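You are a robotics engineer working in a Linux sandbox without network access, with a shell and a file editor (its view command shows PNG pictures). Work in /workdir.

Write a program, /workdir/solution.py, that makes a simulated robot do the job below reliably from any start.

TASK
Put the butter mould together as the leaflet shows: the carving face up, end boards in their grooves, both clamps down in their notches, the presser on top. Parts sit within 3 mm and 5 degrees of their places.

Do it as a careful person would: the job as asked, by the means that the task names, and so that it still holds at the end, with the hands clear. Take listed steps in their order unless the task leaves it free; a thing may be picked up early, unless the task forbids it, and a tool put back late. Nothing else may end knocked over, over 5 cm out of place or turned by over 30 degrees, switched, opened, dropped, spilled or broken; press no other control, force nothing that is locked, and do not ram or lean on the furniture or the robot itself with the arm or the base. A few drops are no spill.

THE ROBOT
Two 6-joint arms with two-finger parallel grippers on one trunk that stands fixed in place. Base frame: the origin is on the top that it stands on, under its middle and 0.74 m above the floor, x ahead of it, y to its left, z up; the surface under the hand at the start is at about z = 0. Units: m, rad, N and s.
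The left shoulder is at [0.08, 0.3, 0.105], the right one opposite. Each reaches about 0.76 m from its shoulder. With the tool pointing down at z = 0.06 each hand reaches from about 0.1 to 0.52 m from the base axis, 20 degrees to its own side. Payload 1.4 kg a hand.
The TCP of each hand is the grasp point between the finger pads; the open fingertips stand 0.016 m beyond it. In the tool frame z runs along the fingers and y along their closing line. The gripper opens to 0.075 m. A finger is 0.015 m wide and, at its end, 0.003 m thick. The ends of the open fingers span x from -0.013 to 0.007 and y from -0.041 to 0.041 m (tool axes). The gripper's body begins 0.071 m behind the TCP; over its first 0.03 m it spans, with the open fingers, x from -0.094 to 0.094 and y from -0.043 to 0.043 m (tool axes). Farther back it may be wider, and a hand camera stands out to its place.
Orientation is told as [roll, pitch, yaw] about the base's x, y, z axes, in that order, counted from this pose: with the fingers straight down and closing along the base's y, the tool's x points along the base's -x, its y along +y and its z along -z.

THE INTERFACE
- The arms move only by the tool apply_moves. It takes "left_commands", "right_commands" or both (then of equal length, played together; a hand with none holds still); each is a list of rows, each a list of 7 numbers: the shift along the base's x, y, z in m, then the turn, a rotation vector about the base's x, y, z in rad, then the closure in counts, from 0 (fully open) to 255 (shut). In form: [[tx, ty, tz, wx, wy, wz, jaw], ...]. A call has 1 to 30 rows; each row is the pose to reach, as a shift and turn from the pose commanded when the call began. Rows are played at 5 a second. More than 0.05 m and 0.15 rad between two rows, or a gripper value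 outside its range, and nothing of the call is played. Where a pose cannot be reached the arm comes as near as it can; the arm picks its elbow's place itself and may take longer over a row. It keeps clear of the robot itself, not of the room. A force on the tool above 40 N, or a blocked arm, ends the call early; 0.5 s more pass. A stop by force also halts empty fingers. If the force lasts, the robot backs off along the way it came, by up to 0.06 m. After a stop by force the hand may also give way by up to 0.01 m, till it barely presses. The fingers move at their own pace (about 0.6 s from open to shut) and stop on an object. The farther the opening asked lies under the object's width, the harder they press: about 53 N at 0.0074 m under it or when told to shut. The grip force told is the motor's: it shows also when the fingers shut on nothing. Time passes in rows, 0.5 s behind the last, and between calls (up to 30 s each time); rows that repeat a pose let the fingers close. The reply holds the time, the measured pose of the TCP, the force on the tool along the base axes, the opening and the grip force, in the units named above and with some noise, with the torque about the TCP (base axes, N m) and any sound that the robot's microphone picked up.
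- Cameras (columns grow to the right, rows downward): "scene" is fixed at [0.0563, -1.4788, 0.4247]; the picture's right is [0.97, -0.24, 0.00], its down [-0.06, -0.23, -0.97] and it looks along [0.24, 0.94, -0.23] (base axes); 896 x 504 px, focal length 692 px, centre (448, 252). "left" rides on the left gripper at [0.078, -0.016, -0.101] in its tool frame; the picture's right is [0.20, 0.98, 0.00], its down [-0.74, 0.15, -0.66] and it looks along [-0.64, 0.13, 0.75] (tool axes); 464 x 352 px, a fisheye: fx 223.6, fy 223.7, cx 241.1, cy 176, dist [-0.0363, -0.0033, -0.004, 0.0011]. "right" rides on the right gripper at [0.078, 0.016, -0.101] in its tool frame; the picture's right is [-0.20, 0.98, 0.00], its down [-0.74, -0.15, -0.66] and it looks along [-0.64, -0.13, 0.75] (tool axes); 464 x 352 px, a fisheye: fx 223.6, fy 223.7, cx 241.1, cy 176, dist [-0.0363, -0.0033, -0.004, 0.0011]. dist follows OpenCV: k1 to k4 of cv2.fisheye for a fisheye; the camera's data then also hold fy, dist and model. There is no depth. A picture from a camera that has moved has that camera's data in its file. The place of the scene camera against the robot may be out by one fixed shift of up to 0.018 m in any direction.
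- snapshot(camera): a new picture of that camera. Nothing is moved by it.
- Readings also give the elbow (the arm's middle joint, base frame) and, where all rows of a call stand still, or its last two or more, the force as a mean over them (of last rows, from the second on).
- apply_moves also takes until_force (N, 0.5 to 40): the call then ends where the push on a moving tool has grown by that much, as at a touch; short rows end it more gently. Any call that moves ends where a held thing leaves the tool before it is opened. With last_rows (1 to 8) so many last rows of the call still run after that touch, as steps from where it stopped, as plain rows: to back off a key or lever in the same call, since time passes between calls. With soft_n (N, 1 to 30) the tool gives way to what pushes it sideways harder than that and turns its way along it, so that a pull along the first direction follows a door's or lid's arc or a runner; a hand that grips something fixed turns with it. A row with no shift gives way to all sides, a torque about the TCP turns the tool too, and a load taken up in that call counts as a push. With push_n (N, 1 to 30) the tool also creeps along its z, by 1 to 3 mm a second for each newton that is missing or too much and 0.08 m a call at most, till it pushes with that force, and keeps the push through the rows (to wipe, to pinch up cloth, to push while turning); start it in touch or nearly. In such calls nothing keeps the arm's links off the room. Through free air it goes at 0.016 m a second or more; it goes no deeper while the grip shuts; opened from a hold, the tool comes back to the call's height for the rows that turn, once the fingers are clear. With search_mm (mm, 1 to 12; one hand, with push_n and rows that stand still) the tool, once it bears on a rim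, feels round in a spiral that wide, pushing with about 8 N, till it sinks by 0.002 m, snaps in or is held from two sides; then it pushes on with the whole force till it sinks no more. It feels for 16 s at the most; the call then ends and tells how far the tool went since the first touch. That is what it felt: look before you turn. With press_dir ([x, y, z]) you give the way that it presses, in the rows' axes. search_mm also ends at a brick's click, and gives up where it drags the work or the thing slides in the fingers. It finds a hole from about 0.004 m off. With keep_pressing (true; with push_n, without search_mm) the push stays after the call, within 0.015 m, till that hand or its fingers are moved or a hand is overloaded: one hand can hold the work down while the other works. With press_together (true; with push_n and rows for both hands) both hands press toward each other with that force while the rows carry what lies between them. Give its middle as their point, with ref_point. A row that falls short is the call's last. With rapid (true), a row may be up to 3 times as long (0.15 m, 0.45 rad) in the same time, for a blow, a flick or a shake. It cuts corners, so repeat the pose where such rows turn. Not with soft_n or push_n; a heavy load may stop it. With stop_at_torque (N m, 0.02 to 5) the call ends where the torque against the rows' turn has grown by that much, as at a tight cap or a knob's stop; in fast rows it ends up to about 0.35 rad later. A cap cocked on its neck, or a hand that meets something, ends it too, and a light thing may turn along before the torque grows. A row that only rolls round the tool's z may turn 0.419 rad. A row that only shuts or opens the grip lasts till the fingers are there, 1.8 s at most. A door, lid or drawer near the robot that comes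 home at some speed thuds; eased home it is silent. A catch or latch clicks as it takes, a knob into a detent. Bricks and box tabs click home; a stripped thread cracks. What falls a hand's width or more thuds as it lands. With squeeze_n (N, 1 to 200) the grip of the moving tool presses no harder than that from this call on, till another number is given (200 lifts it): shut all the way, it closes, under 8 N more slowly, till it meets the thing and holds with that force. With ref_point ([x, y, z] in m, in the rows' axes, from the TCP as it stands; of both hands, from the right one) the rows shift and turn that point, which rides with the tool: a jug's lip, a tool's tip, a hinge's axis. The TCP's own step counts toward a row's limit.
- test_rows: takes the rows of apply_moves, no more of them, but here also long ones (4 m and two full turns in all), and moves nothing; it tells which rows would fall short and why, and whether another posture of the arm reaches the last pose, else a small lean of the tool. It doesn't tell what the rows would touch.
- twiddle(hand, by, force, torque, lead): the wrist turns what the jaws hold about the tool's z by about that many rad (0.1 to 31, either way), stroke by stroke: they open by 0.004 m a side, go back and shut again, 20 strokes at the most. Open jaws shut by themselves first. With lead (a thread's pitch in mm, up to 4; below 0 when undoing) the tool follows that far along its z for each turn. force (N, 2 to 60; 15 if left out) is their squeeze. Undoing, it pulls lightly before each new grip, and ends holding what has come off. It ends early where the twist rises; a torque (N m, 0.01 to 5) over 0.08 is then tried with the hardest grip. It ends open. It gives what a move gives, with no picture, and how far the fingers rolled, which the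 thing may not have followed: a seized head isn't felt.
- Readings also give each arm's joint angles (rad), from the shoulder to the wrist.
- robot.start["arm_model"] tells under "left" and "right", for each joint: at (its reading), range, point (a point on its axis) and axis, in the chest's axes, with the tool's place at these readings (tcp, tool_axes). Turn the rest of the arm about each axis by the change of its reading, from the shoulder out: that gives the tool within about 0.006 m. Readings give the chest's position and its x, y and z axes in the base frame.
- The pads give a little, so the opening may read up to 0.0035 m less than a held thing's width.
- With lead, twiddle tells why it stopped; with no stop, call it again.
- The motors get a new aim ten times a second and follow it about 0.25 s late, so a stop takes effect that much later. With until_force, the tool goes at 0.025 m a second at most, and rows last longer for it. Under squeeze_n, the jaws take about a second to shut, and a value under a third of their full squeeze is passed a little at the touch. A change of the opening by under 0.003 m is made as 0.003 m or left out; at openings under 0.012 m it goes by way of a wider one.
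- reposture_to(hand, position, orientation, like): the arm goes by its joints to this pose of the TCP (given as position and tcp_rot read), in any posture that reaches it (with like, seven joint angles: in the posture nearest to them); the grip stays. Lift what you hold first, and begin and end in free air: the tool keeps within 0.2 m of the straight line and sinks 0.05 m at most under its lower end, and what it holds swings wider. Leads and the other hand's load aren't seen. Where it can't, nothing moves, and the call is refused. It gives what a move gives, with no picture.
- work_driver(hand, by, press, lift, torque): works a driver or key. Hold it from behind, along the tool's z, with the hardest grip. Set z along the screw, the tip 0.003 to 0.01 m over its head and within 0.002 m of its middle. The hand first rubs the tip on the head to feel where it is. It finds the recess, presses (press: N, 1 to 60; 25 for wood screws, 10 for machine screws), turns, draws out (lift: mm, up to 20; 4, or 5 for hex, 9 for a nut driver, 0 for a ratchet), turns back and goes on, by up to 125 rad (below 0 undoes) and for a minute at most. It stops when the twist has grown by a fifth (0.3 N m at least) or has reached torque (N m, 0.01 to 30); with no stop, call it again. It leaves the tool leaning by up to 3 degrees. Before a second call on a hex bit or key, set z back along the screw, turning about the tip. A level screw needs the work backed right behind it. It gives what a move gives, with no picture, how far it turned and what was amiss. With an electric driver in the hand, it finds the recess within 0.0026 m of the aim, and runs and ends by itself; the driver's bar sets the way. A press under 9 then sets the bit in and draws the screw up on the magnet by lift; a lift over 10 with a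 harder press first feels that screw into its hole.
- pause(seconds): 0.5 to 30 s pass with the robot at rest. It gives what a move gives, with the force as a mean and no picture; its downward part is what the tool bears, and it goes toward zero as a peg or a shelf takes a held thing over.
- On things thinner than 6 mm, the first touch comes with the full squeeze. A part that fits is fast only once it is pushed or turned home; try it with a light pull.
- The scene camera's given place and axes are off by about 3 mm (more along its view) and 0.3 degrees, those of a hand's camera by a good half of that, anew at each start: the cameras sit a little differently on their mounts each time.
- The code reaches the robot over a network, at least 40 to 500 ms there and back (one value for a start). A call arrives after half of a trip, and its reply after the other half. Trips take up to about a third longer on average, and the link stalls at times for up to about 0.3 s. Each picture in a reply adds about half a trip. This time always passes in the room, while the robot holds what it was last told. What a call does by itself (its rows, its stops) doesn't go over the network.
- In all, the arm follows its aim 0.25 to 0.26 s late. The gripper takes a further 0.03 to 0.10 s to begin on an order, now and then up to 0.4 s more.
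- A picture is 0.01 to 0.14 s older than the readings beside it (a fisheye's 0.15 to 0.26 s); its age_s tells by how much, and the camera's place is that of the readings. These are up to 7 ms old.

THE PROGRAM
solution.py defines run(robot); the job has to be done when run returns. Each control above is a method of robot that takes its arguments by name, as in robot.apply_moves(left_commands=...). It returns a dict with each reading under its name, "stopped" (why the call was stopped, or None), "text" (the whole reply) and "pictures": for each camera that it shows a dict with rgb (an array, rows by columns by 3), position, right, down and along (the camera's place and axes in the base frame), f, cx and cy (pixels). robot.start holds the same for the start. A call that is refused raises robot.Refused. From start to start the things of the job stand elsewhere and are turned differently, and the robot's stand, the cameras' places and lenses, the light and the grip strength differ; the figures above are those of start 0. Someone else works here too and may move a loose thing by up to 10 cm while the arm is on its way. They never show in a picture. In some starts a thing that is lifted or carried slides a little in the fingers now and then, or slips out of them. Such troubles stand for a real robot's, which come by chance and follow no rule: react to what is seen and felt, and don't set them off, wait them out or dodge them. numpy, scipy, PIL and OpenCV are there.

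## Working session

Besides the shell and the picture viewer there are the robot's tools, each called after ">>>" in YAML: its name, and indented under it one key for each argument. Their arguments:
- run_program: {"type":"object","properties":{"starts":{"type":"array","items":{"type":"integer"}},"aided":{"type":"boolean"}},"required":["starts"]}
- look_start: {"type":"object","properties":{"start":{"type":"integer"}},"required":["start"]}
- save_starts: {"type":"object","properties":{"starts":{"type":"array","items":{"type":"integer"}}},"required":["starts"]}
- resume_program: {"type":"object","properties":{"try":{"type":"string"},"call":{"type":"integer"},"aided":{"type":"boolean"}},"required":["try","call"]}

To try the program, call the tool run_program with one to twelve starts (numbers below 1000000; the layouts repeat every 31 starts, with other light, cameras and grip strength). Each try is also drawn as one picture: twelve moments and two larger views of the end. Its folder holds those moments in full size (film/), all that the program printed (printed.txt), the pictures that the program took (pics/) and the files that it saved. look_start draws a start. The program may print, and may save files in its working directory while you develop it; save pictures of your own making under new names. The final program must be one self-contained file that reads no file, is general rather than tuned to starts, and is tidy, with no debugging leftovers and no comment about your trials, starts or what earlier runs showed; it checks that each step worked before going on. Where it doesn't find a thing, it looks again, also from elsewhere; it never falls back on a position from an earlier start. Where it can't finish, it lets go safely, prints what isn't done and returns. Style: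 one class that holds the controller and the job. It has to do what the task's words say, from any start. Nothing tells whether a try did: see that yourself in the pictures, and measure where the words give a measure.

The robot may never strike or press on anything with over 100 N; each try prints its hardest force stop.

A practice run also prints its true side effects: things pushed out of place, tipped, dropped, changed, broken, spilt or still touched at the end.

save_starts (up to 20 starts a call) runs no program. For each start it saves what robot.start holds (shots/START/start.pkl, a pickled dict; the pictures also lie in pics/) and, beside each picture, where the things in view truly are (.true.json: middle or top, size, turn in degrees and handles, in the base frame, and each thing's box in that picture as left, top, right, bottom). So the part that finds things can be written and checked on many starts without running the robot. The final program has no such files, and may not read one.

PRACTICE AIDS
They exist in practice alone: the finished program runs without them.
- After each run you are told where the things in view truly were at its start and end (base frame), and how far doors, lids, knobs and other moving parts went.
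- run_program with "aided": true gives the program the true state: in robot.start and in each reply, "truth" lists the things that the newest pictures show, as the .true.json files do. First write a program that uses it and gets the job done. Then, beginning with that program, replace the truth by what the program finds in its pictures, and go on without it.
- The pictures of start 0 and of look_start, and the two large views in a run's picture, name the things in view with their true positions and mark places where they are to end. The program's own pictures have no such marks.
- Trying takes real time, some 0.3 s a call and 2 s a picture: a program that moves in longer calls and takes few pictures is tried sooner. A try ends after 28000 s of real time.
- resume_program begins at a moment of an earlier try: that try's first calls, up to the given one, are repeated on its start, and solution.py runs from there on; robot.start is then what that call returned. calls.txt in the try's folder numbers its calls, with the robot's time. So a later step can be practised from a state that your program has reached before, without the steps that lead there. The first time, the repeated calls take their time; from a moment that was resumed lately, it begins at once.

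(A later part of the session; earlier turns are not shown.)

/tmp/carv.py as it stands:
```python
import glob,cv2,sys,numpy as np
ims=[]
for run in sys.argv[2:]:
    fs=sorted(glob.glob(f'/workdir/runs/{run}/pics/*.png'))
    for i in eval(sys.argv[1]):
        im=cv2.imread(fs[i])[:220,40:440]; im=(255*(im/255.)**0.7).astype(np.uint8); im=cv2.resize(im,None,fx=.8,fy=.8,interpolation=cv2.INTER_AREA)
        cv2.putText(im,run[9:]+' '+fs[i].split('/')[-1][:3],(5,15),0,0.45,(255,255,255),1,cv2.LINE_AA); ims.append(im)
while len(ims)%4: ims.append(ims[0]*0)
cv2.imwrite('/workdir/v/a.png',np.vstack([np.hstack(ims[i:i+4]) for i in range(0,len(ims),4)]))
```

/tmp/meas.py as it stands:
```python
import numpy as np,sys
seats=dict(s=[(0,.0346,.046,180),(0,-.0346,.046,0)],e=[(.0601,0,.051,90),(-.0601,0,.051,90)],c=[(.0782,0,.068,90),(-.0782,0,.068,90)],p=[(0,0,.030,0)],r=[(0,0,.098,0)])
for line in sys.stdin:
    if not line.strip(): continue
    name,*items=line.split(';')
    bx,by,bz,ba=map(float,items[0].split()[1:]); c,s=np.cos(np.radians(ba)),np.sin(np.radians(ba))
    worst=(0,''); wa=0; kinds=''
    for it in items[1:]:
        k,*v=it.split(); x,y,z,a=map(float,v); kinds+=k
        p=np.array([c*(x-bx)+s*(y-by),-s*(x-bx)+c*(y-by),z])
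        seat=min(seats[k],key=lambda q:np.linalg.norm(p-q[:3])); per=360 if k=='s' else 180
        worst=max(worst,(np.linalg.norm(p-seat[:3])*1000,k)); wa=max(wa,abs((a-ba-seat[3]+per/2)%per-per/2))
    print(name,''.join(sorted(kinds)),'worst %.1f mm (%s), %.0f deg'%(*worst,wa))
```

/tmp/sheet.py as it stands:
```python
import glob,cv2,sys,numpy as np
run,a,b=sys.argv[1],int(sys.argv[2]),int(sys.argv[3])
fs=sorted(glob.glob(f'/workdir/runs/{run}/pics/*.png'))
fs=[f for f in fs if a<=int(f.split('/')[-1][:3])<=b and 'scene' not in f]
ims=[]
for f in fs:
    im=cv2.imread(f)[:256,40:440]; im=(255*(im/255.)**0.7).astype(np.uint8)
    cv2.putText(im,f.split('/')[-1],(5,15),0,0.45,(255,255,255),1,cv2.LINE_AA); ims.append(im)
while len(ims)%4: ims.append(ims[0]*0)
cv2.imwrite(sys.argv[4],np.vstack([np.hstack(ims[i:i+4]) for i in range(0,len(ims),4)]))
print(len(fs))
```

View /workdir/v/a.png

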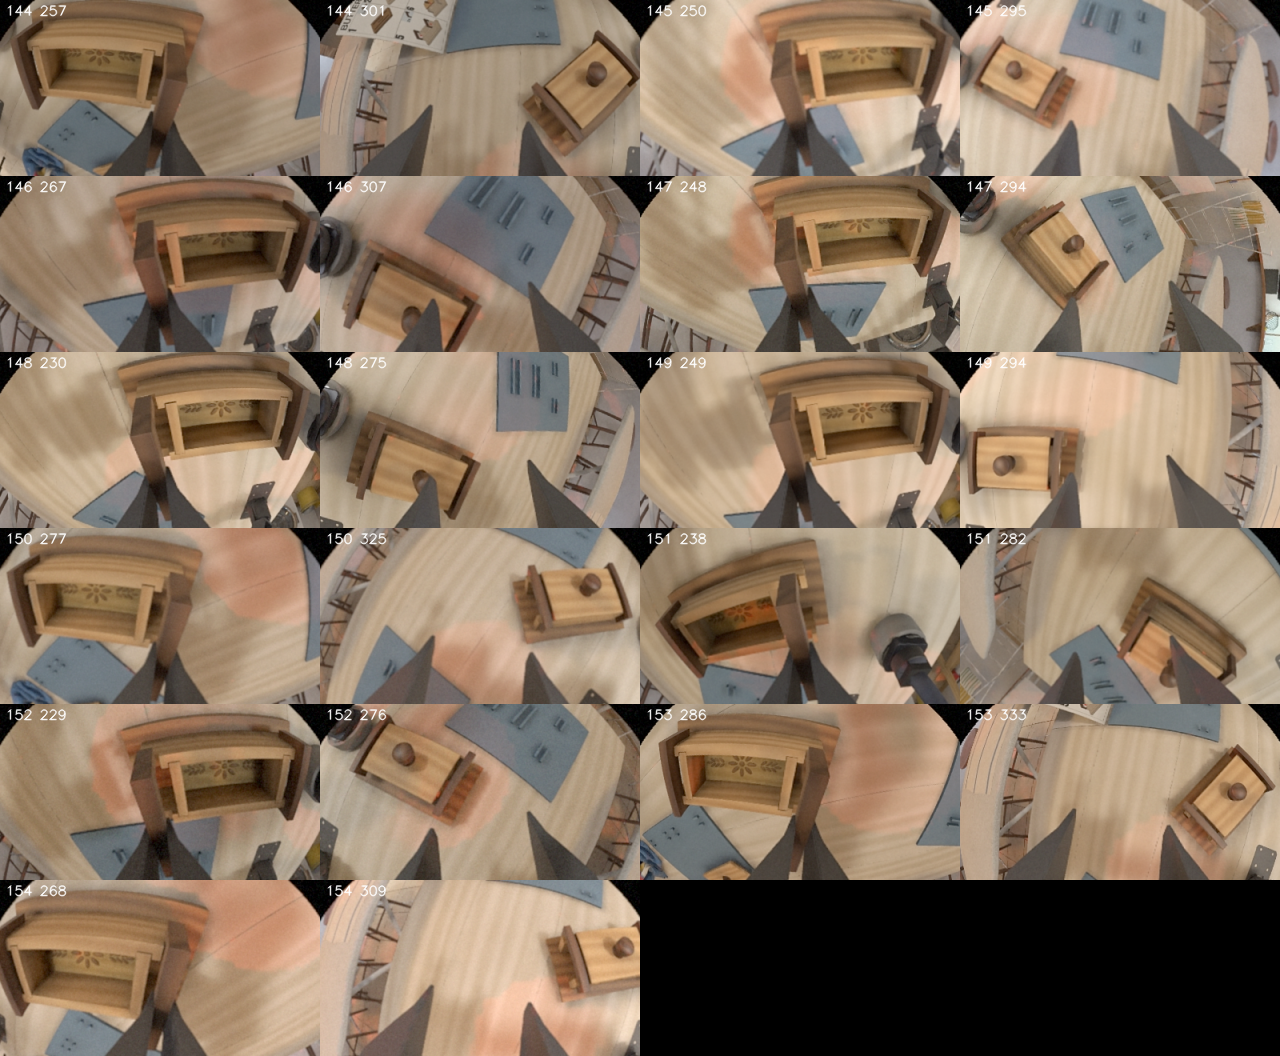

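>>> run_program:
  starts: [155,156,157,158,159,160,161,162,163,164]

```text
start 155: the program ran to its end; ended at 551 s after 246 calls; force stops 0; side effects: none; picture: runs/026_start155/film.png
truly, at the start (base frame, m): butter mould base middle [0.343, -0.142, 0.014], turned -41.0 degrees; grooved mould side middle [0.279, 0.217, 0.042], turned 93.0 degrees; mould end board middle [0.426, 0.283, 0.037], turned -87.0 degrees; mould clamp middle [0.28, -0.369, 0.034], turned -90.0 degrees; grooved mould side middle [0.349, 0.221, 0.042], turned 93.0 degrees; mould end board middle [0.432, 0.168, 0.037], turned -87.0 degrees; mould clamp middle [0.28, -0.501, 0.034], turned -90.0 degrees; carved print plate middle [0.352, -0.409, 0.016], turned -64.0 degrees; butter presser middle [0.458, -0.435, 0.038], turned -90.0 degrees; mould side board middle [0.374, 0.222, 0.009], turned -87.0 degrees; mould presser board middle [0.38, -0.435, 0.008], turned -90.0 degrees; butter mould leaflet middle [0.627, -0.51, 0.133], turned -90.0 degrees; small blue t-shirt middle [0.325, -0.695, 0.035], its own corners (two of the hem, then the upper outer ends) [[0.258, -0.695, 0.002], [0.313, -0.692, 0.002], [0.359, -0.79, 0.001], [0.271, -0.618, 0.001]], the middle of its top edge [0.43, -0.707, 0.004], 21% lying open
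truly, at the end (base frame, m): butter mould base middle [0.21, -0.052, 0.014], turned -2.0 degrees; grooved mould side middle [0.211, -0.017, 0.046], turned 178.0 degrees; mould end board middle [0.27, -0.055, 0.051], turned 88.0 degrees; mould clamp middle [0.288, -0.055, 0.068], turned 88.0 degrees; grooved mould side middle [0.209, -0.086, 0.046], turned -2.0 degrees; mould end board middle [0.15, -0.05, 0.051], turned -92.0 degrees; mould clamp middle [0.132, -0.049, 0.068], turned 88.0 degrees; carved print plate middle [0.21, -0.052, 0.03], turned -2.0 degrees; butter presser middle [0.21, -0.051, 0.098], turned -2.0 degrees; mould presser board middle [0.38, -0.435, 0.008], turned -90.0 degrees; mould side board middle [0.374, 0.222, 0.009], turned -87.0 degrees; small blue t-shirt middle [0.325, -0.695, 0.035], its own corners (two of the hem, then the upper outer ends) [[0.258, -0.695, 0.002], [0.313, -0.692, 0.002], [0.359, -0.79, 0.001], [0.271, -0.618, 0.001]], the middle of its top edge [0.43, -0.707, 0.004], 21% lying open; butter mould leaflet middle [0.627, -0.51, 0.133], turned -90.0 degrees
The butter mould is together.

start 156: the program ran to its end; ended at 596 s after 263 calls; force stops 0; side effects: none; picture: runs/026_start156/film.png
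truly, at the start (base frame, m): butter mould base middle [0.32, -0.152, 0.014], turned 64.0 degrees; grooved mould side middle [0.302, 0.223, 0.042], turned 79.0 degrees; mould end board middle [0.46, 0.251, 0.037], turned -101.0 degrees; mould clamp middle [0.28, -0.369, 0.034], turned -90.0 degrees; grooved mould side middle [0.371, 0.209, 0.042], turned 79.0 degrees; mould end board middle [0.438, 0.137, 0.037], turned -101.0 degrees; mould clamp middle [0.28, -0.501, 0.034], turned -90.0 degrees; carved print plate middle [0.341, -0.356, 0.016], turned 95.0 degrees; butter presser middle [0.382, -0.511, 0.038], turned -179.0 degrees; mould side board middle [0.395, 0.205, 0.009], turned -101.0 degrees; mould presser board middle [0.38, -0.435, 0.008], turned -90.0 degrees; butter mould leaflet middle [0.627, -0.51, 0.133], turned -90.0 degrees; small blue t-shirt middle [0.325, -0.695, 0.035], its own corners (two of the hem, then the upper outer ends) [[0.258, -0.695, 0.002], [0.313, -0.692, 0.002], [0.359, -0.79, 0.001], [0.271, -0.618, 0.001]], the middle of its top edge [0.43, -0.707, 0.004], 21% lying open
truly, at the end (base frame, m): butter mould base middle [0.227, -0.05, 0.014], turned 30.0 degrees; grooved mould side middle [0.21, -0.02, 0.046], turned -150.0 degrees; mould end board middle [0.279, -0.02, 0.051], turned 120.0 degrees; mould clamp middle [0.294, -0.011, 0.068], turned 120.0 degrees; grooved mould side middle [0.245, -0.08, 0.046], turned 30.0 degrees; mould end board middle [0.175, -0.081, 0.051], turned -60.0 degrees; mould clamp middle [0.16, -0.089, 0.068], turned 120.0 degrees; carved print plate middle [0.227, -0.05, 0.03], turned -150.0 degrees; butter presser middle [0.228, -0.049, 0.098], turned 30.0 degrees; mould presser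 board middle [0.38, -0.435, 0.008], turned -90.0 degrees; small blue t-shirt middle [0.325, -0.695, 0.035], its own corners (two of the hem, then the upper outer ends) [[0.258, -0.695, 0.002], [0.313, -0.692, 0.002], [0.359, -0.79, 0.001], [0.271, -0.618, 0.001]], the middle of its top edge [0.43, -0.707, 0.004], 21% lying open; mould side board middle [0.394, 0.205, 0.009], turned -101.0 degrees; butter mould leaflet middle [0.627, -0.51, 0.133], turned -90.0 degrees
The butter mould is together.

start 157: the program ran to its end; ended at 579 s after 261 calls; force stops 0; side effects: none; picture: runs/026_start157/film.png
truly, at the start (base frame, m): butter mould base middle [0.271, -0.089, 0.014], turned -21.0 degrees; grooved mould side middle [0.273, 0.238, 0.042], turned 116.0 degrees; mould end board middle [0.383, 0.355, 0.037], turned -64.0 degrees; mould clamp middle [0.23, -0.369, 0.034], turned -90.0 degrees; grooved mould side middle [0.336, 0.268, 0.042], turned 116.0 degrees; mould end board middle [0.433, 0.25, 0.037], turned -64.0 degrees; mould clamp middle [0.23, -0.501, 0.034], turned -90.0 degrees; carved print plate middle [0.305, -0.435, 0.016], turned -90.0 degrees; butter presser middle [0.408, -0.435, 0.038], turned -90.0 degrees; mould side board middle [0.358, 0.279, 0.009], turned -64.0 degrees; mould presser board middle [0.33, -0.435, 0.008], turned -90.0 degrees; small blue t-shirt middle [0.275, -0.695, 0.035], its own corners (two of the hem, then the upper outer ends) [[0.208, -0.695, 0.002], [0.263, -0.692, 0.002], [0.309, -0.79, 0.001], [0.221, -0.618, 0.001]], the middle of its top edge [0.38, -0.707, 0.004], 21% lying open; butter mould leaflet middle [0.577, -0.51, 0.133], turned -90.0 degrees
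truly, at the end (base frame, m): butter mould base middle [0.222, -0.011, 0.014], turned 28.0 degrees; grooved mould side middle [0.239, -0.042, 0.046], turned 28.0 degrees; mould end board middle [0.169, -0.04, 0.051], turned -62.0 degrees; mould clamp middle [0.291, 0.026, 0.068], turned 118.0 degrees; grooved mould side middle [0.206, 0.019, 0.046], turned -152.0 degrees; mould end board middle [0.275, 0.018, 0.051], turned -62.0 degrees; mould clamp middle [0.154, -0.048, 0.068], turned 118.0 degrees; carved print plate middle [0.222, -0.011, 0.03], turned 28.0 degrees; butter presser middle [0.223, -0.011, 0.098], turned -151.0 degrees; mould presser board middle [0.33, -0.435, 0.008], turned -90.0 degrees; mould side board middle [0.359, 0.279, 0.009], turned -64.0 degrees; small blue t-shirt middle [0.275, -0.695, 0.035], its own corners (two of the hem, then the upper outer ends) [[0.208, -0.695, 0.002], [0.263, -0.692, 0.002], [0.309, -0.79, 0.001], [0.221, -0.618, 0.001]], the middle of its top edge [0.38, -0.707, 0.004], 21% lying open; butter mould leaflet middle [0.577, -0.51, 0.133], turned -90.0 degrees
The butter mould is together.

start 158: the program ran to its end; ended at 585 s after 261 calls; force stops 0; side effects: none; picture: runs/026_start158/film.png
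truly, at the start (base frame, m): butter mould base middle [0.304, -0.128, 0.014], turned -131.0 degrees; grooved mould side middle [0.254, 0.242, 0.042], turned 95.0 degrees; mould end board middle [0.399, 0.313, 0.037], turned -85.0 degrees; mould clamp middle [0.23, -0.419, 0.034], turned -90.0 degrees; grooved mould side middle [0.324, 0.248, 0.042], turned 95.0 degrees; mould end board middle [0.409, 0.197, 0.037], turned -85.0 degrees; mould clamp middle [0.23, -0.551, 0.034], turned -90.0 degrees; carved print plate middle [0.306, -0.534, 0.016], turned 110.0 degrees; butter presser middle [0.394, -0.336, 0.036], turned 7.0 degrees; mould side board middle [0.349, 0.25, 0.009], turned -85.0 degrees; mould presser board middle [0.33, -0.485, 0.008], turned -90.0 degrees; butter mould leaflet middle [0.577, -0.56, 0.133], turned -90.0 degrees
truly, at the end (base frame, m): butter mould base middle [0.22, -0.026, 0.014], turned -165.0 degrees; grooved mould side middle [0.211, 0.008, 0.046], turned -165.0 degrees; mould end board middle [0.278, -0.01, 0.051], turned -75.0 degrees; mould clamp middle [0.295, -0.005, 0.068], turned 105.0 degrees; grooved mould side middle [0.229, -0.059, 0.046], turned 15.0 degrees; mould end board middle [0.162, -0.042, 0.051], turned -75.0 degrees; mould clamp middle [0.145, -0.046, 0.068], turned 105.0 degrees; carved print plate middle [0.22, -0.025, 0.03], turned -165.0 degrees; butter presser middle [0.221, -0.025, 0.098], turned 15.0 degrees; mould presser board middle [0.33, -0.485, 0.008], turned -90.0 degrees; mould side board middle [0.349, 0.25, 0.009], turned -85.0 degrees; butter mould leaflet middle [0.577, -0.56, 0.133], turned -90.0 degrees; small blue t-shirt middle [0.275, -0.745, 0.035], its own corners (two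 of the hem, then the upper outer ends) [[0.208, -0.745, 0.002], [0.263, -0.742, 0.002], [0.309, -0.84, 0.001], [0.221, -0.668, 0.001]], the middle of its top edge [0.38, -0.757, 0.004], 21% lying open
The butter mould is together.

start 159: the program ran to its end; ended at 677 s after 254 calls; force stops 0; side effects: none; picture: runs/026_start159/film.png
truly, at the start (base frame, m): butter mould base middle [0.321, 0.279, 0.014], turned 4.0 degrees; grooved mould side middle [0.313, 0.517, 0.042], turned 94.0 degrees; mould end board middle [0.458, 0.586, 0.037], turned -86.0 degrees; mould clamp middle [0.28, -0.069, 0.034], turned -90.0 degrees; grooved mould side middle [0.383, 0.522, 0.042], turned 94.0 degrees; mould end board middle [0.467, 0.47, 0.037], turned -86.0 degrees; mould clamp middle [0.28, -0.201, 0.034], turned -90.0 degrees; carved print plate middle [0.37, -0.25, 0.016], turned 177.0 degrees; butter presser middle [0.426, -0.062, 0.038], turned -102.0 degrees; small blue t-shirt middle [0.325, -0.395, 0.035], its own corners (two of the hem, then the upper outer ends) [[0.258, -0.395, 0.002], [0.313, -0.392, 0.002], [0.359, -0.49, 0.001], [0.271, -0.318, 0.001]], the middle of its top edge [0.43, -0.407, 0.004], 21% lying open; mould presser board middle [0.38, -0.135, 0.008], turned -90.0 degrees; butter mould leaflet middle [0.627, -0.21, 0.133], turned -90.0 degrees; mould side board middle [0.408, 0.524, 0.009], turned -86.0 degrees
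truly, at the end (base frame, m): butter mould base middle [0.207, 0.094, 0.014], turned 16.0 degrees; grooved mould side middle [0.198, 0.128, 0.046], turned -164.0 degrees; mould clamp middle [0.282, 0.115, 0.068], turned -74.0 degrees; grooved mould side middle [0.217, 0.061, 0.046], turned 16.0 degrees; mould end board middle [0.265, 0.111, 0.051], turned 106.0 degrees; mould clamp middle [0.132, 0.073, 0.068], turned -74.0 degrees; butter presser middle [0.207, 0.095, 0.098], turned 16.0 degrees; small blue t-shirt middle [0.325, -0.395, 0.035], its own corners (two of the hem, then the upper outer ends) [[0.258, -0.395, 0.002], [0.313, -0.392, 0.002], [0.359, -0.49, 0.001], [0.271, -0.318, 0.001]], the middle of its top edge [0.43, -0.407, 0.004], 21% lying open; mould side board middle [0.407, 0.524, 0.009], turned -86.0 degrees; mould presser board middle [0.38, -0.135, 0.008], turned -90.0 degrees; butter mould leaflet middle [0.627, -0.21, 0.133], turned -90.0 degrees
The butter mould is together.

start 160: the program ran to its end; ended at 561 s after 233 calls; force stops 0; side effects: none; picture: runs/026_start160/film.png
truly, at the start (base frame, m): butter mould base middle [0.253, -0.099, 0.014], turned 156.0 degrees; grooved mould side middle [0.277, 0.216, 0.042], turned 111.0 degrees; mould end board middle [0.396, 0.324, 0.037], turned -69.0 degrees; mould clamp middle [0.23, -0.319, 0.034], turned -90.0 degrees; grooved mould side middle [0.342, 0.241, 0.042], turned 111.0 degrees; mould end board middle [0.438, 0.216, 0.037], turned -69.0 degrees; mould clamp middle [0.23, -0.451, 0.034], turned -90.0 degrees; carved print plate middle [0.302, -0.429, 0.016], turned -111.0 degrees; butter presser middle [0.408, -0.385, 0.038], turned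 -90.0 degrees; mould side board middle [0.366, 0.25, 0.009], turned -69.0 degrees; mould presser board middle [0.33, -0.385, 0.008], turned -90.0 degrees; butter mould leaflet middle [0.577, -0.46, 0.133], turned -90.0 degrees; small blue t-shirt middle [0.275, -0.645, 0.035], its own corners (two of the hem, then the upper outer ends) [[0.208, -0.645, 0.002], [0.263, -0.642, 0.002], [0.309, -0.74, 0.001], [0.221, -0.568, 0.001]], the middle of its top edge [0.38, -0.657, 0.004], 21% lying open
truly, at the end (base frame, m): butter mould base middle [0.204, -0.066, 0.014], turned -180.0 degrees; grooved mould side middle [0.204, -0.031, 0.046], turned -180.0 degrees; mould end board middle [0.265, -0.065, 0.051], turned -90.0 degrees; mould clamp middle [0.282, -0.066, 0.068], turned -90.0 degrees; grooved mould side middle [0.204, -0.1, 0.046], turned 0.0 degrees; mould end board middle [0.144, -0.066, 0.051], turned -90.0 degrees; mould clamp middle [0.127, -0.066, 0.068], turned 90.0 degrees; carved print plate middle [0.204, -0.066, 0.03], turned -180.0 degrees; butter presser middle [0.205, -0.065, 0.098], turned 0.0 degrees; mould presser board middle [0.331, -0.385, 0.008], turned -90.0 degrees; small blue t-shirt middle [0.275, -0.645, 0.035], its own corners (two of the hem, then the upper outer ends) [[0.208, -0.645, 0.002], [0.263, -0.642, 0.002], [0.309, -0.74, 0.001], [0.221, -0.568, 0.001]], the middle of its top edge [0.38, -0.657, 0.004], 21% lying open; mould side board middle [0.366, 0.25, 0.009], turned -69.0 degrees; butter mould leaflet middle [0.577, -0.46, 0.133], turned -90.0 degrees
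The butter mould is together.

start 161: the program ran to its end; ended at 689 s after 259 calls; force stops 0; side effects: none; picture: runs/026_start161/film.png
truly, at the start (base frame, m): butter mould base middle [0.186, -0.106, 0.014], turned 130.0 degrees; grooved mould side middle [0.202, 0.247, 0.042], turned 98.0 degrees; mould end board middle [0.343, 0.324, 0.037], turned -82.0 degrees; mould clamp middle [0.18, -0.369, 0.034], turned -90.0 degrees; grooved mould side middle [0.271, 0.256, 0.042], turned 98.0 degrees; mould end board middle [0.358, 0.209, 0.037], turned -82.0 degrees; mould clamp middle [0.18, -0.501, 0.034], turned -90.0 degrees; carved print plate middle [0.316, -0.318, 0.016], turned 170.0 degrees; butter presser middle [0.308, -0.511, 0.038], turned 2.0 degrees; mould side board middle [0.296, 0.26, 0.009], turned -82.0 degrees; mould presser board middle [0.28, -0.435, 0.008], turned -90.0 degrees; butter mould leaflet middle [0.535, -0.525, 0.133], turned -90.0 degrees; linen napkin middle [0.831, -0.212, 0.14], its own corners [[0.673, -0.367, 0.141], [0.975, -0.369, 0.14], [0.983, -0.066, 0.142], [0.681, -0.063, 0.14]], 100% lying open; small blue t-shirt middle [0.225, -0.695, 0.035], its own corners (two of the hem, then the upper outer ends) [[0.158, -0.695, 0.002], [0.213, -0.692, 0.002], [0.259, -0.79, 0.001], [0.171, -0.618, 0.001]], the middle of its top edge [0.33, -0.707, 0.004], 21% lying open
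truly, at the end (base frame, m): butter mould base middle [0.215, -0.03, 0.014], turned 180.0 degrees; grooved mould side middle [0.216, 0.005, 0.046], turned 180.0 degrees; mould end board middle [0.275, -0.03, 0.051], turned 90.0 degrees; mould clamp middle [0.293, -0.03, 0.068], turned 90.0 degrees; grooved mould side middle [0.215, -0.065, 0.046], turned 0.0 degrees; mould end board middle [0.155, -0.03, 0.051], turned -90.0 degrees; mould clamp middle [0.138, -0.029, 0.068], turned 90.0 degrees; carved print plate middle [0.215, -0.03, 0.03], turned 180.0 degrees; butter presser middle [0.216, -0.029, 0.098], turned 0.0 degrees; mould presser board middle [0.28, -0.435, 0.008], turned -90.0 degrees; mould side board middle [0.294, 0.26, 0.009], turned -83.0 degrees; butter mould leaflet middle [0.535, -0.525, 0.133], turned -90.0 degrees; small blue t-shirt middle [0.225, -0.695, 0.035], its own corners (two of the hem, then the upper outer ends) [[0.158, -0.695, 0.002], [0.213, -0.692, 0.002], [0.259, -0.79, 0.001], [0.171, -0.618, 0.001]], the middle of its top edge [0.33, -0.707, 0.004], 21% lying open
The butter mould is together.

start 162: the program ran to its end; ended at 620 s after 253 calls; force stops 0; side effects: none; picture: runs/026_start162/film.png
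truly, at the start (base frame, m): butter mould base middle [0.248, -0.098, 0.014], turned 159.0 degrees; grooved mould side middle [0.227, 0.224, 0.042], turned 102.0 degrees; mould end board middle [0.362, 0.312, 0.037], turned -78.0 degrees; mould clamp middle [0.18, -0.419, 0.034], turned -90.0 degrees; grooved mould side middle [0.296, 0.239, 0.042], turned 102.0 degrees; mould end board middle [0.386, 0.199, 0.037], turned -78.0 degrees; mould clamp middle [0.18, -0.551, 0.034], turned -90.0 degrees; carved print plate middle [0.313, -0.344, 0.015], turned 73.0 degrees; butter presser middle [0.358, -0.485, 0.038], turned -90.0 degrees; mould side board middle [0.32, 0.244, 0.009], turned -78.0 degrees; mould presser board middle [0.28, -0.485, 0.008], turned -90.0 degrees; butter mould leaflet middle [0.534, -0.551, 0.133], turned -90.0 degrees; linen napkin middle [0.831, -0.262, 0.14], its own corners [[0.673, -0.417, 0.141], [0.975, -0.419, 0.14], [0.983, -0.116, 0.142], [0.681, -0.113, 0.14]], 100% lying open
truly, at the end (base frame, m): butter mould base middle [0.19, -0.025, 0.014], turned 178.0 degrees; grooved mould side middle [0.191, 0.009, 0.046], turned 178.0 degrees; mould end board middle [0.25, -0.027, 0.051], turned 88.0 degrees; mould clamp middle [0.268, -0.028, 0.068], turned 88.0 degrees; grooved mould side middle [0.188, -0.06, 0.046], turned -2.0 degrees; mould end board middle [0.129, -0.024, 0.051], turned -92.0 degrees; mould clamp middle [0.112, -0.023, 0.068], turned 88.0 degrees; carved print plate middle [0.19, -0.025, 0.03], turned 178.0 degrees; butter presser middle [0.19, -0.024, 0.098], turned -2.0 degrees; mould presser board middle [0.28, -0.485, 0.008], turned -90.0 degrees; mould side board middle [0.32, 0.244, 0.009],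 turned -78.0 degrees; butter mould leaflet middle [0.534, -0.551, 0.133], turned -90.0 degrees; small blue t-shirt middle [0.225, -0.745, 0.035], its own corners (two of the hem, then the upper outer ends) [[0.158, -0.745, 0.002], [0.213, -0.742, 0.002], [0.259, -0.84, 0.001], [0.171, -0.668, 0.001]], the middle of its top edge [0.33, -0.757, 0.004], 21% lying open
Trying again, as the base lies otherwise than was thought
Trying again, as the plate lies otherwise than was thought
The butter mould is together.

start 163: the program ran to its end; ended at 686 s after 286 calls; force stops 0; side effects: none; picture: runs/026_start163/film.png
truly, at the start (base frame, m): butter mould base middle [0.24, -0.055, 0.014], turned 174.0 degrees; grooved mould side middle [0.295, 0.234, 0.042], turned 99.0 degrees; mould end board middle [0.433, 0.316, 0.037], turned -81.0 degrees; mould clamp middle [0.28, -0.269, 0.034], turned -90.0 degrees; grooved mould side middle [0.364, 0.246, 0.042], turned 99.0 degrees; mould end board middle [0.452, 0.202, 0.037], turned -81.0 degrees; mould clamp middle [0.28, -0.401, 0.034], turned -90.0 degrees; carved print plate middle [0.334, -0.424, 0.016], turned 91.0 degrees; butter presser middle [0.458, -0.335, 0.038], turned -90.0 degrees; mould side board middle [0.388, 0.25, 0.009], turned -81.0 degrees; mould presser board middle [0.38, -0.335, 0.008], turned -90.0 degrees; butter mould leaflet middle [0.633, -0.393, 0.133], turned -90.0 degrees; small blue t-shirt middle [0.325, -0.595, 0.035], its own corners (two of the hem, then the upper outer ends) [[0.258, -0.595, 0.002], [0.313, -0.592, 0.002], [0.359, -0.69, 0.001], [0.271, -0.518, 0.001]], the middle of its top edge [0.43, -0.607, 0.004], 21% lying open
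truly, at the end (base frame, m): butter mould base middle [0.216, -0.025, 0.014], turned -165.0 degrees; grooved mould side middle [0.225, -0.059, 0.046], turned 15.0 degrees; mould end board middle [0.274, -0.009, 0.051], turned -75.0 degrees; mould clamp middle [0.291, -0.005, 0.068], turned -75.0 degrees; grooved mould side middle [0.207, 0.008, 0.046], turned -165.0 degrees; mould end board middle [0.157, -0.04, 0.051], turned -75.0 degrees; mould clamp middle [0.14, -0.046, 0.068], turned 105.0 degrees; carved print plate middle [0.216, -0.025, 0.03], turned 15.0 degrees; butter presser middle [0.216, -0.024, 0.098], turned 15.0 degrees; small blue t-shirt middle [0.325, -0.595, 0.035], its own corners (two of the hem, then the upper outer ends) [[0.258, -0.595, 0.002], [0.313, -0.592, 0.002], [0.359, -0.69, 0.001], [0.271, -0.518, 0.001]], the middle of its top edge [0.43, -0.607, 0.004], 21% lying open; mould presser board middle [0.38, -0.335, 0.008], turned -90.0 degrees; mould side board middle [0.388, 0.25, 0.009], turned -81.0 degrees; butter mould leaflet middle [0.633, -0.393, 0.133], turned -90.0 degrees
Trying again, as the base is not where it was
Trying again, as the clamp is not where it was
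The butter mould is together.

start 164: the program ran to its end; ended at 633 s after 256 calls; force stops 0; side effects: none; picture: runs/026_start164/film.png
truly, at the start (base frame, m): butter mould base middle [0.306, 0.24, 0.014], turned 70.0 degrees; grooved mould side middle [0.317, 0.563, 0.042], turned 102.0 degrees; mould end board middle [0.452, 0.65, 0.037], turned -78.0 degrees; mould clamp middle [0.28, -0.069, 0.034], turned -90.0 degrees; grooved mould side middle [0.386, 0.578, 0.042], turned 102.0 degrees; mould end board middle [0.476, 0.537, 0.037], turned -78.0 degrees; mould clamp middle [0.28, -0.201, 0.034], turned -90.0 degrees; carved print plate middle [0.355, -0.135, 0.016], turned -90.0 degrees; butter presser middle [0.458, -0.135, 0.038], turned -90.0 degrees; small blue t-shirt middle [0.325, -0.395, 0.035], its own corners (two of the hem, then the upper outer ends) [[0.258, -0.395, 0.002], [0.313, -0.392, 0.002], [0.359, -0.49, 0.001], [0.271, -0.318, 0.001]], the middle of its top edge [0.43, -0.407, 0.004], 21% lying open; mould presser board middle [0.38, -0.135, 0.008], turned -90.0 degrees; mould side board middle [0.41, 0.583, 0.009], turned -78.0 degrees; butter mould leaflet middle [0.631, -0.221, 0.133], turned -90.0 degrees; blue welcome box left inner wall middle [0.26, 0.688, -0.191], turned to 0.0 degrees (shut 90.0, open 0.0)
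truly, at the end (base frame, m): butter mould base middle [0.248, 0.109, 0.014], turned 31.0 degrees; grooved mould side middle [0.23, 0.138, 0.046], turned -149.0 degrees; mould clamp middle [0.315, 0.149, 0.068], turned -58.0 degrees; grooved mould side middle [0.267, 0.079, 0.046], turned 31.0 degrees; mould end board middle [0.197, 0.078, 0.051], turned 122.0 degrees; mould clamp middle [0.182, 0.068, 0.068], turned -58.0 degrees; butter presser middle [0.249, 0.11, 0.098], turned 32.0 degrees; small blue t-shirt middle [0.325, -0.395, 0.035], its own corners (two of the hem, then the upper outer ends) [[0.258, -0.395, 0.002], [0.313, -0.392, 0.002], [0.359, -0.49, 0.001], [0.271, -0.318, 0.001]], the middle of its top edge [0.43, -0.407, 0.004], 21% lying open; mould side board middle [0.41, 0.583, 0.009], turned -78.0 degrees; mould presser board middle [0.38, -0.135, 0.008], turned -90.0 degrees; butter mould leaflet middle [0.631, -0.221, 0.133], turned -90.0 degrees
truly, parts that move: blue welcome box left inner wall turns from 90 (shut) to 0 (open) degrees: 0 at the start, 0 to 0 on the way, 0 at the end
The butter mould is together.
```

```bash
cd /workdir && cmp solution.py final_v2.py && cmp solution.py runs/026_start164/solution.py && echo same; python3 /tmp/meas.py <<'E'
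155;b .21 -.052 .014 -2;s .211 -.017 .046 178;e .27 -.055 .051 88;c .288 -.055 .068 88;s .209 -.086 .046 -2;e .15 -.05 .051 -92;c .132 -.049 .068 88;p .21 -.052 .03 -2;r .21 -.051 .098 -2
156;b .227 -.05 .014 30;s .21 -.02 .046 -150;e .279 -.02 .051 120;c .294 -.011 .068 120;s .245 -.08 .046 30;e .175 -.081 .051 -60;c .16 -.089 .068 120;p .227 -.05 .03 -150;r .228 -.049 .098 30
157;b .222 -.011 .014 28;s .239 -.042 .046 28;e .169 -.04 .051 -62;c .291 .026 .068 118;s .206 .019 .046 -152;e .275 .018 .051 -62;c .154 -.048 .068 118;p .222 -.011 .03 28;r .223 -.011 .098 -151
158;b .22 -.026 .014 -165;s .211 .008 .046 -165;e .278 -.01 .051 -75;c .295 -.005 .068 105;s .229 -.059 .046 15;e .162 -.042 .051 -75;c .145 -.046 .068 105;p .22 -.025 .03 -165;r .221 -.025 .098 15
159;b .207 .094 .014 16;s .198 .128 .046 -164;c .282 .115 .068 -74;s .217 .061 .046 16;e .265 .111 .051 106;c .132 .073 .068 -74;r .207 .095 .098 16
160;b .204 -.066 .014 -180;s .204 -.031 .046 -180;e .265 -.065 .051 -90;c .282 -.066 .068 -90;s .204 -.1 .046 0;e .144 -.066 .051 -90;c .127 -.066 .068 90;p .204 -.066 .03 -180;r .205 -.065 .098 0
161;b .215 -.03 .014 180;s .216 .005 .046 180;e .275 -.03 .051 90;c .293 -.03 .068 90;s .215 -.065 .046 0;e .155 -.03 .051 -90;c .138 -.029 .068 90;p .215 -.03 .03 180;r .216 -.029 .098 0
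162;b .19 -.025 .014 178;s .191 .009 .046 178;e .25 -.027 .051 88;c .268 -.028 .068 88;s .188 -.06 .046 -2;e .129 -.024 .051 -92;c .112 -.023 .068 88;p .19 -.025 .03 178;r .19 -.024 .098 -2
163;b .216 -.025 .014 -165;s .225 -.059 .046 15;e .274 -.009 .051 -75;c .291 -.005 .068 -75;s .207 .008 .046 -165;e .157 -.04 .051 -75;c .14 -.046 .068 105;p .216 -.025 .03 15;r .216 -.024 .098 15
164;b .248 .109 .014 31;s .23 .138 .046 -149;c .315 .149 .068 -58;s .267 .079 .046 31;e .197 .078 .051 122;c .182 .068 .068 -58;r .249 .11 .098 32
E
python3 /tmp/carv.py '(-13,-1)' $(ls runs | grep ^026); cp v/a.png v/a1.png
python3 - <<'E'
import glob,cv2,numpy as np
fs=[f for f in sorted(glob.glob('/workdir/runs/026_start163/pics/*.png')) if 'scene' not in f]
print([f.split('/')[-1][:5] for f in fs[:26]])
E
python3 /tmp/sheet.py 026_start163 30 75 v/a2.png; cat runs/02[456]_*/printed.txt | sort | uniq -c
```

```text
same
155 cceeprss worst 1.0 mm (r), 0 deg
156 cceeprss worst 1.4 mm (r), 0 deg
157 cceeprss worst 1.1 mm (c), 1 deg
158 cceeprss worst 1.4 mm (r), 0 deg
159 ccerss worst 1.0 mm (r), 0 deg
160 cceeprss worst 1.4 mm (r), 0 deg
161 cceeprss worst 1.6 mm (c), 0 deg
162 cceeprss worst 1.4 mm (e), 0 deg
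163 cceeprss worst 1.1 mm (e), 0 deg
164 ccerss worst 1.4 mm (r), 1 deg
['000_l', '000_r', '008_l', '012_r', '015_r', '020_l', '022_l', '025_l', '028_l', '030_l', '039_l', '042_l', '046_r', '050_r', '052_r', '060_r', '062_r', '068_r', '072_r', '075_r', '080_l', '082_l', '091_l', '094_l', '100_l', '104_l']
11
     31 The butter mould is together.
      4 Trying again, as the base is not where it was
      1 Trying again, as the base lies otherwise than was thought
      1 Trying again, as the clamp is not where it was
      1 Trying again, as the fingers met something on their way to the base
      1 Trying again, as the plate does not enter its seat
      1 Trying again, as the plate does not sit in its seat
      4 Trying again, as the plate is not where it was
      4 Trying again, as the plate lies otherwise than was thought
      1 Trying again, as the plate sits in its seat after all
      1 Trying again, as the presser is not where it was
      1 Trying again, as the presser lies otherwise than was thought
      1 Trying again, as the presser slipped out of the right hand
      1 Trying again, as the side does not sit in its seat
      2 Trying again, as the side slipped out of the left hand
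```

View /workdir/v/a1.png

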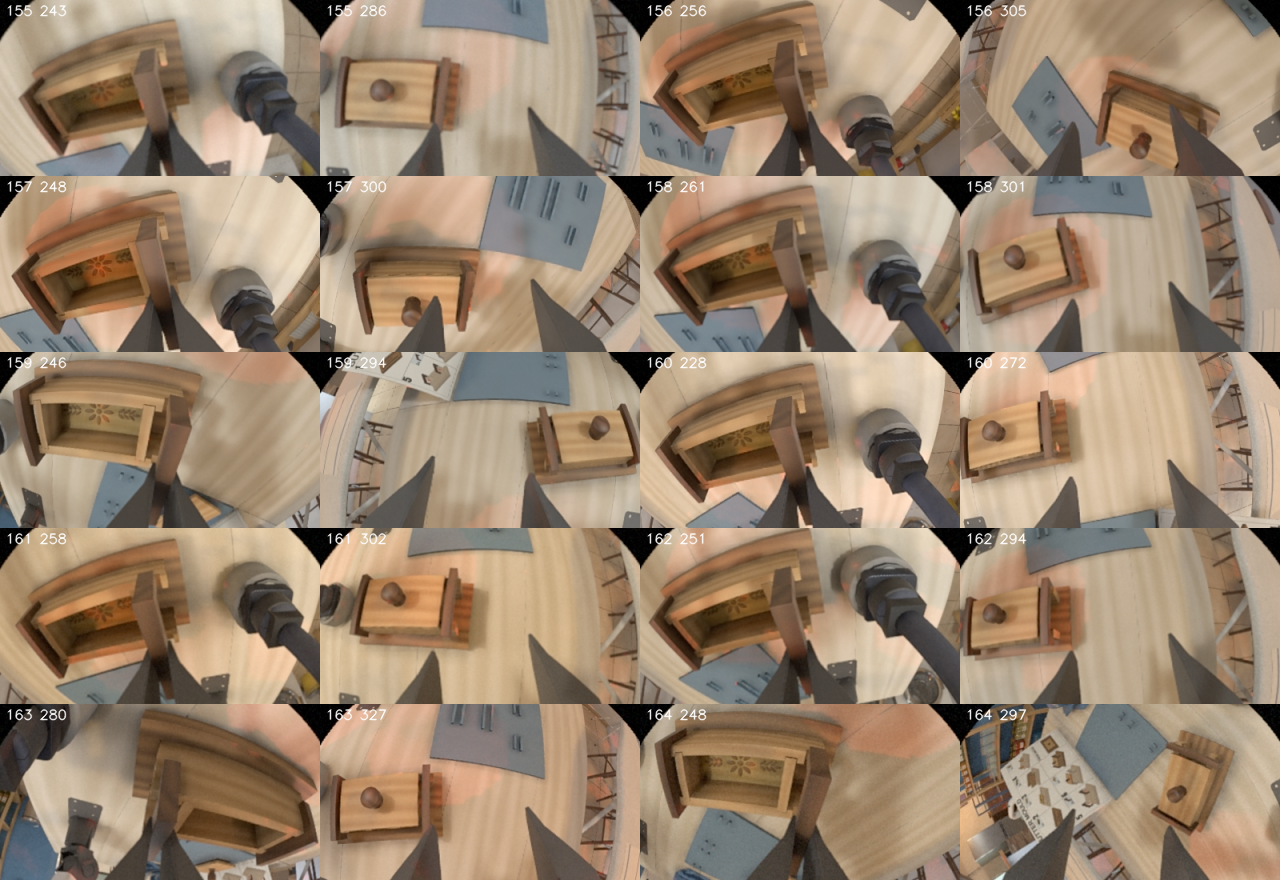

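View /workdir/v/a2.png

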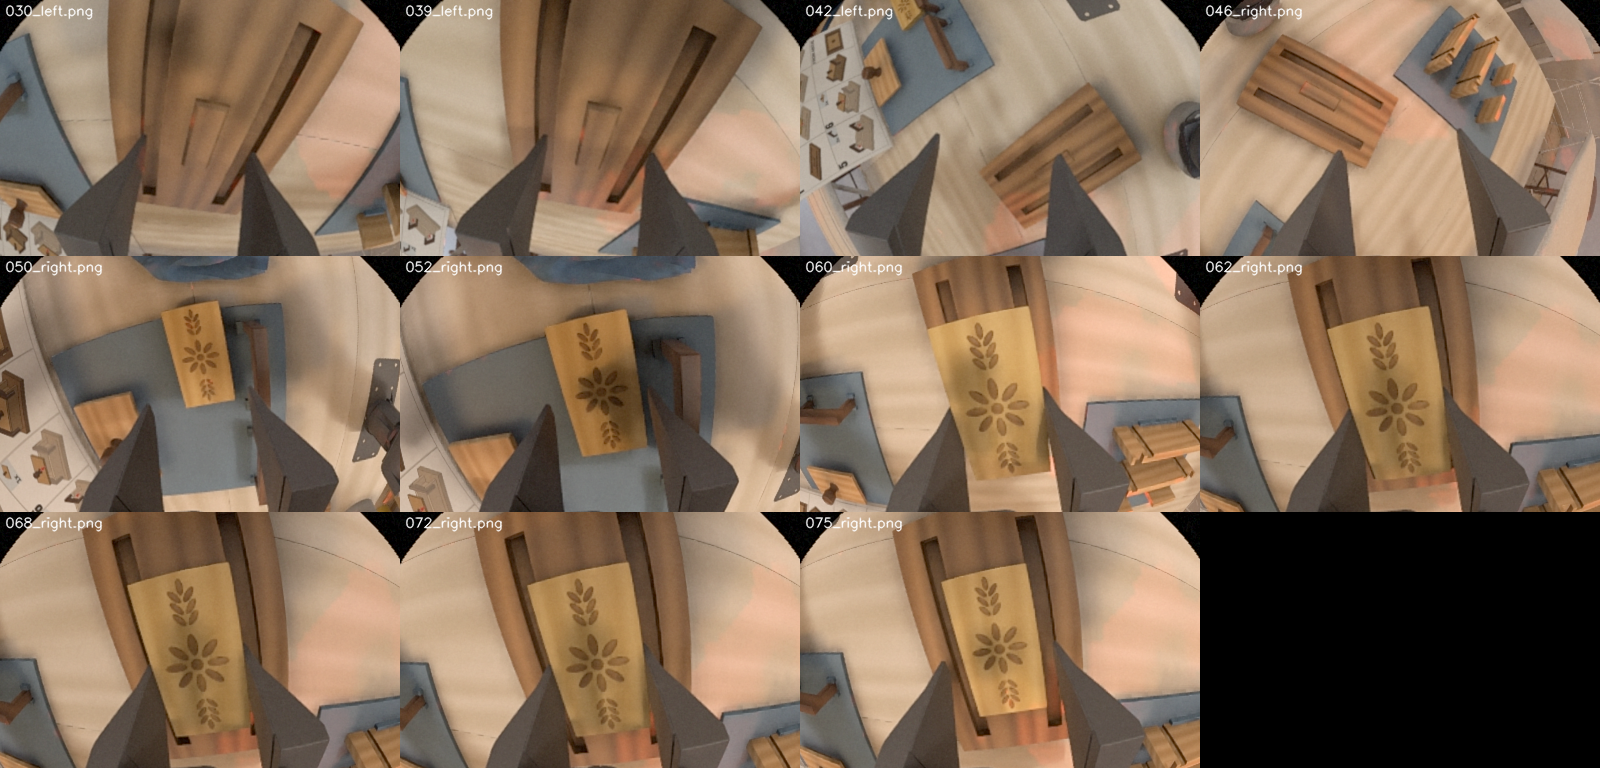

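```bash
cd /workdir && python3 /tmp/sheet.py 026_start163 222 275 v/a2.png; python3 lint.py; grep -n "open(\|pickle\|truth\|import os\|\.save\|imwrite" solution.py; grep -n "#" solution.py | cut -c1-150
```

```text
13
24:# Spread of an arm's errors: foot (shift, turn), joint zeros, sag under gravity, camera mount (shift, turn).
269:# The things that lie flat on the table and serve to calibrate the arms, each with the parts that stand in its holders.
274:# The leaflet's steps: each part and its seats in the base's frame, each seat with the ways round that the part may sit.
281:# A part has to be in its seat once this later one is.
291:# Turns after which a part looks much the same: a side differs only by its grooves and notches, an end board is nearly square.
293:# Where a part is offered to an opening, try after try: shifts along and across it.
296:# Boxes to keep clear of: the robot's trunk and its arms' feet; in the tray's frame, the leaflet behind it and
297:# the cloth at its side; and, as long as the tray is not found, the far half of the table.
302:# The places that the cameras look at, one after the other, to cover the table within reach.
305:# How far a thing may be from where it is believed to be: one-sigma shifts, and turns in degrees, in its own frame
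306:# or, if it is held, in the tool's.
695:    # ---- the things on the table
737:    # ---- the arms' true geometry
813:    # ---- moving
885:    # ---- keeping clear
985:    # ---- seeing
1147:    # ---- finding things
1253:    # ---- choosing grips
1325:    # ---- taking hold and letting go
1360:        # The pads square the part up and centre it; along them it stays where it was.
1431:    # ---- the steps
1489:        # A held part hides much of the base, so both empty hands take their bearings from it first.
1531:                    # Long guides are tried a second stretch before the part is pushed down them.
1549:            # Well within its guides, a part may be let go to settle by itself.
```

View /workdir/v/a2.png

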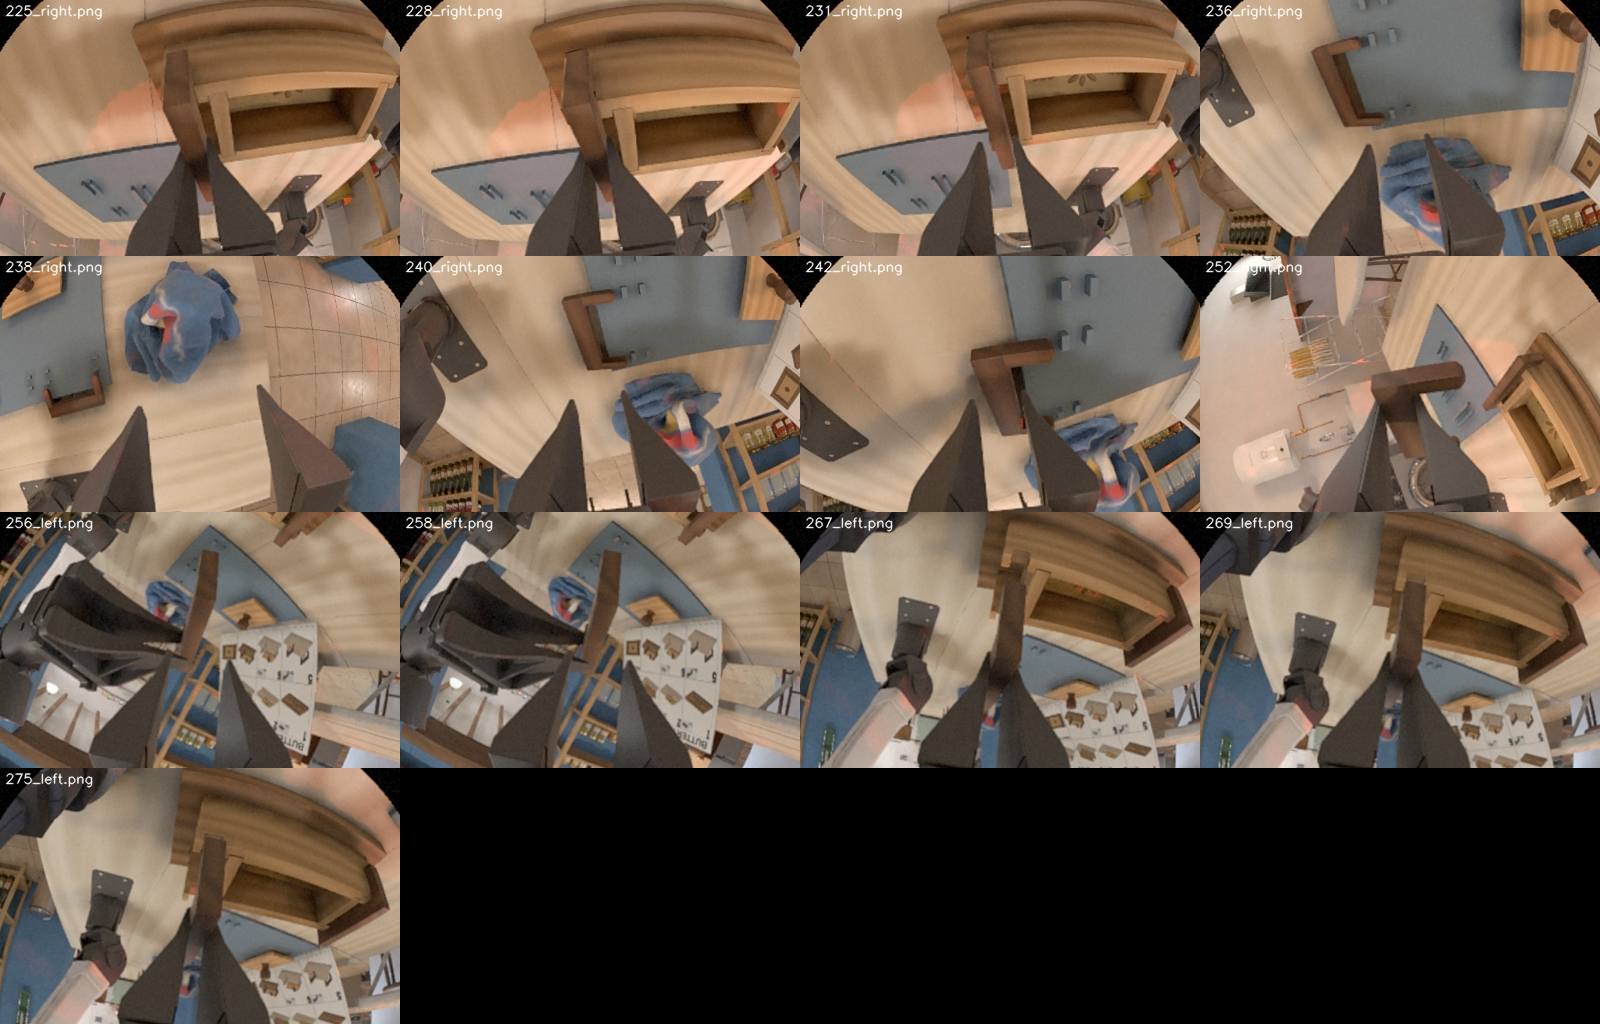

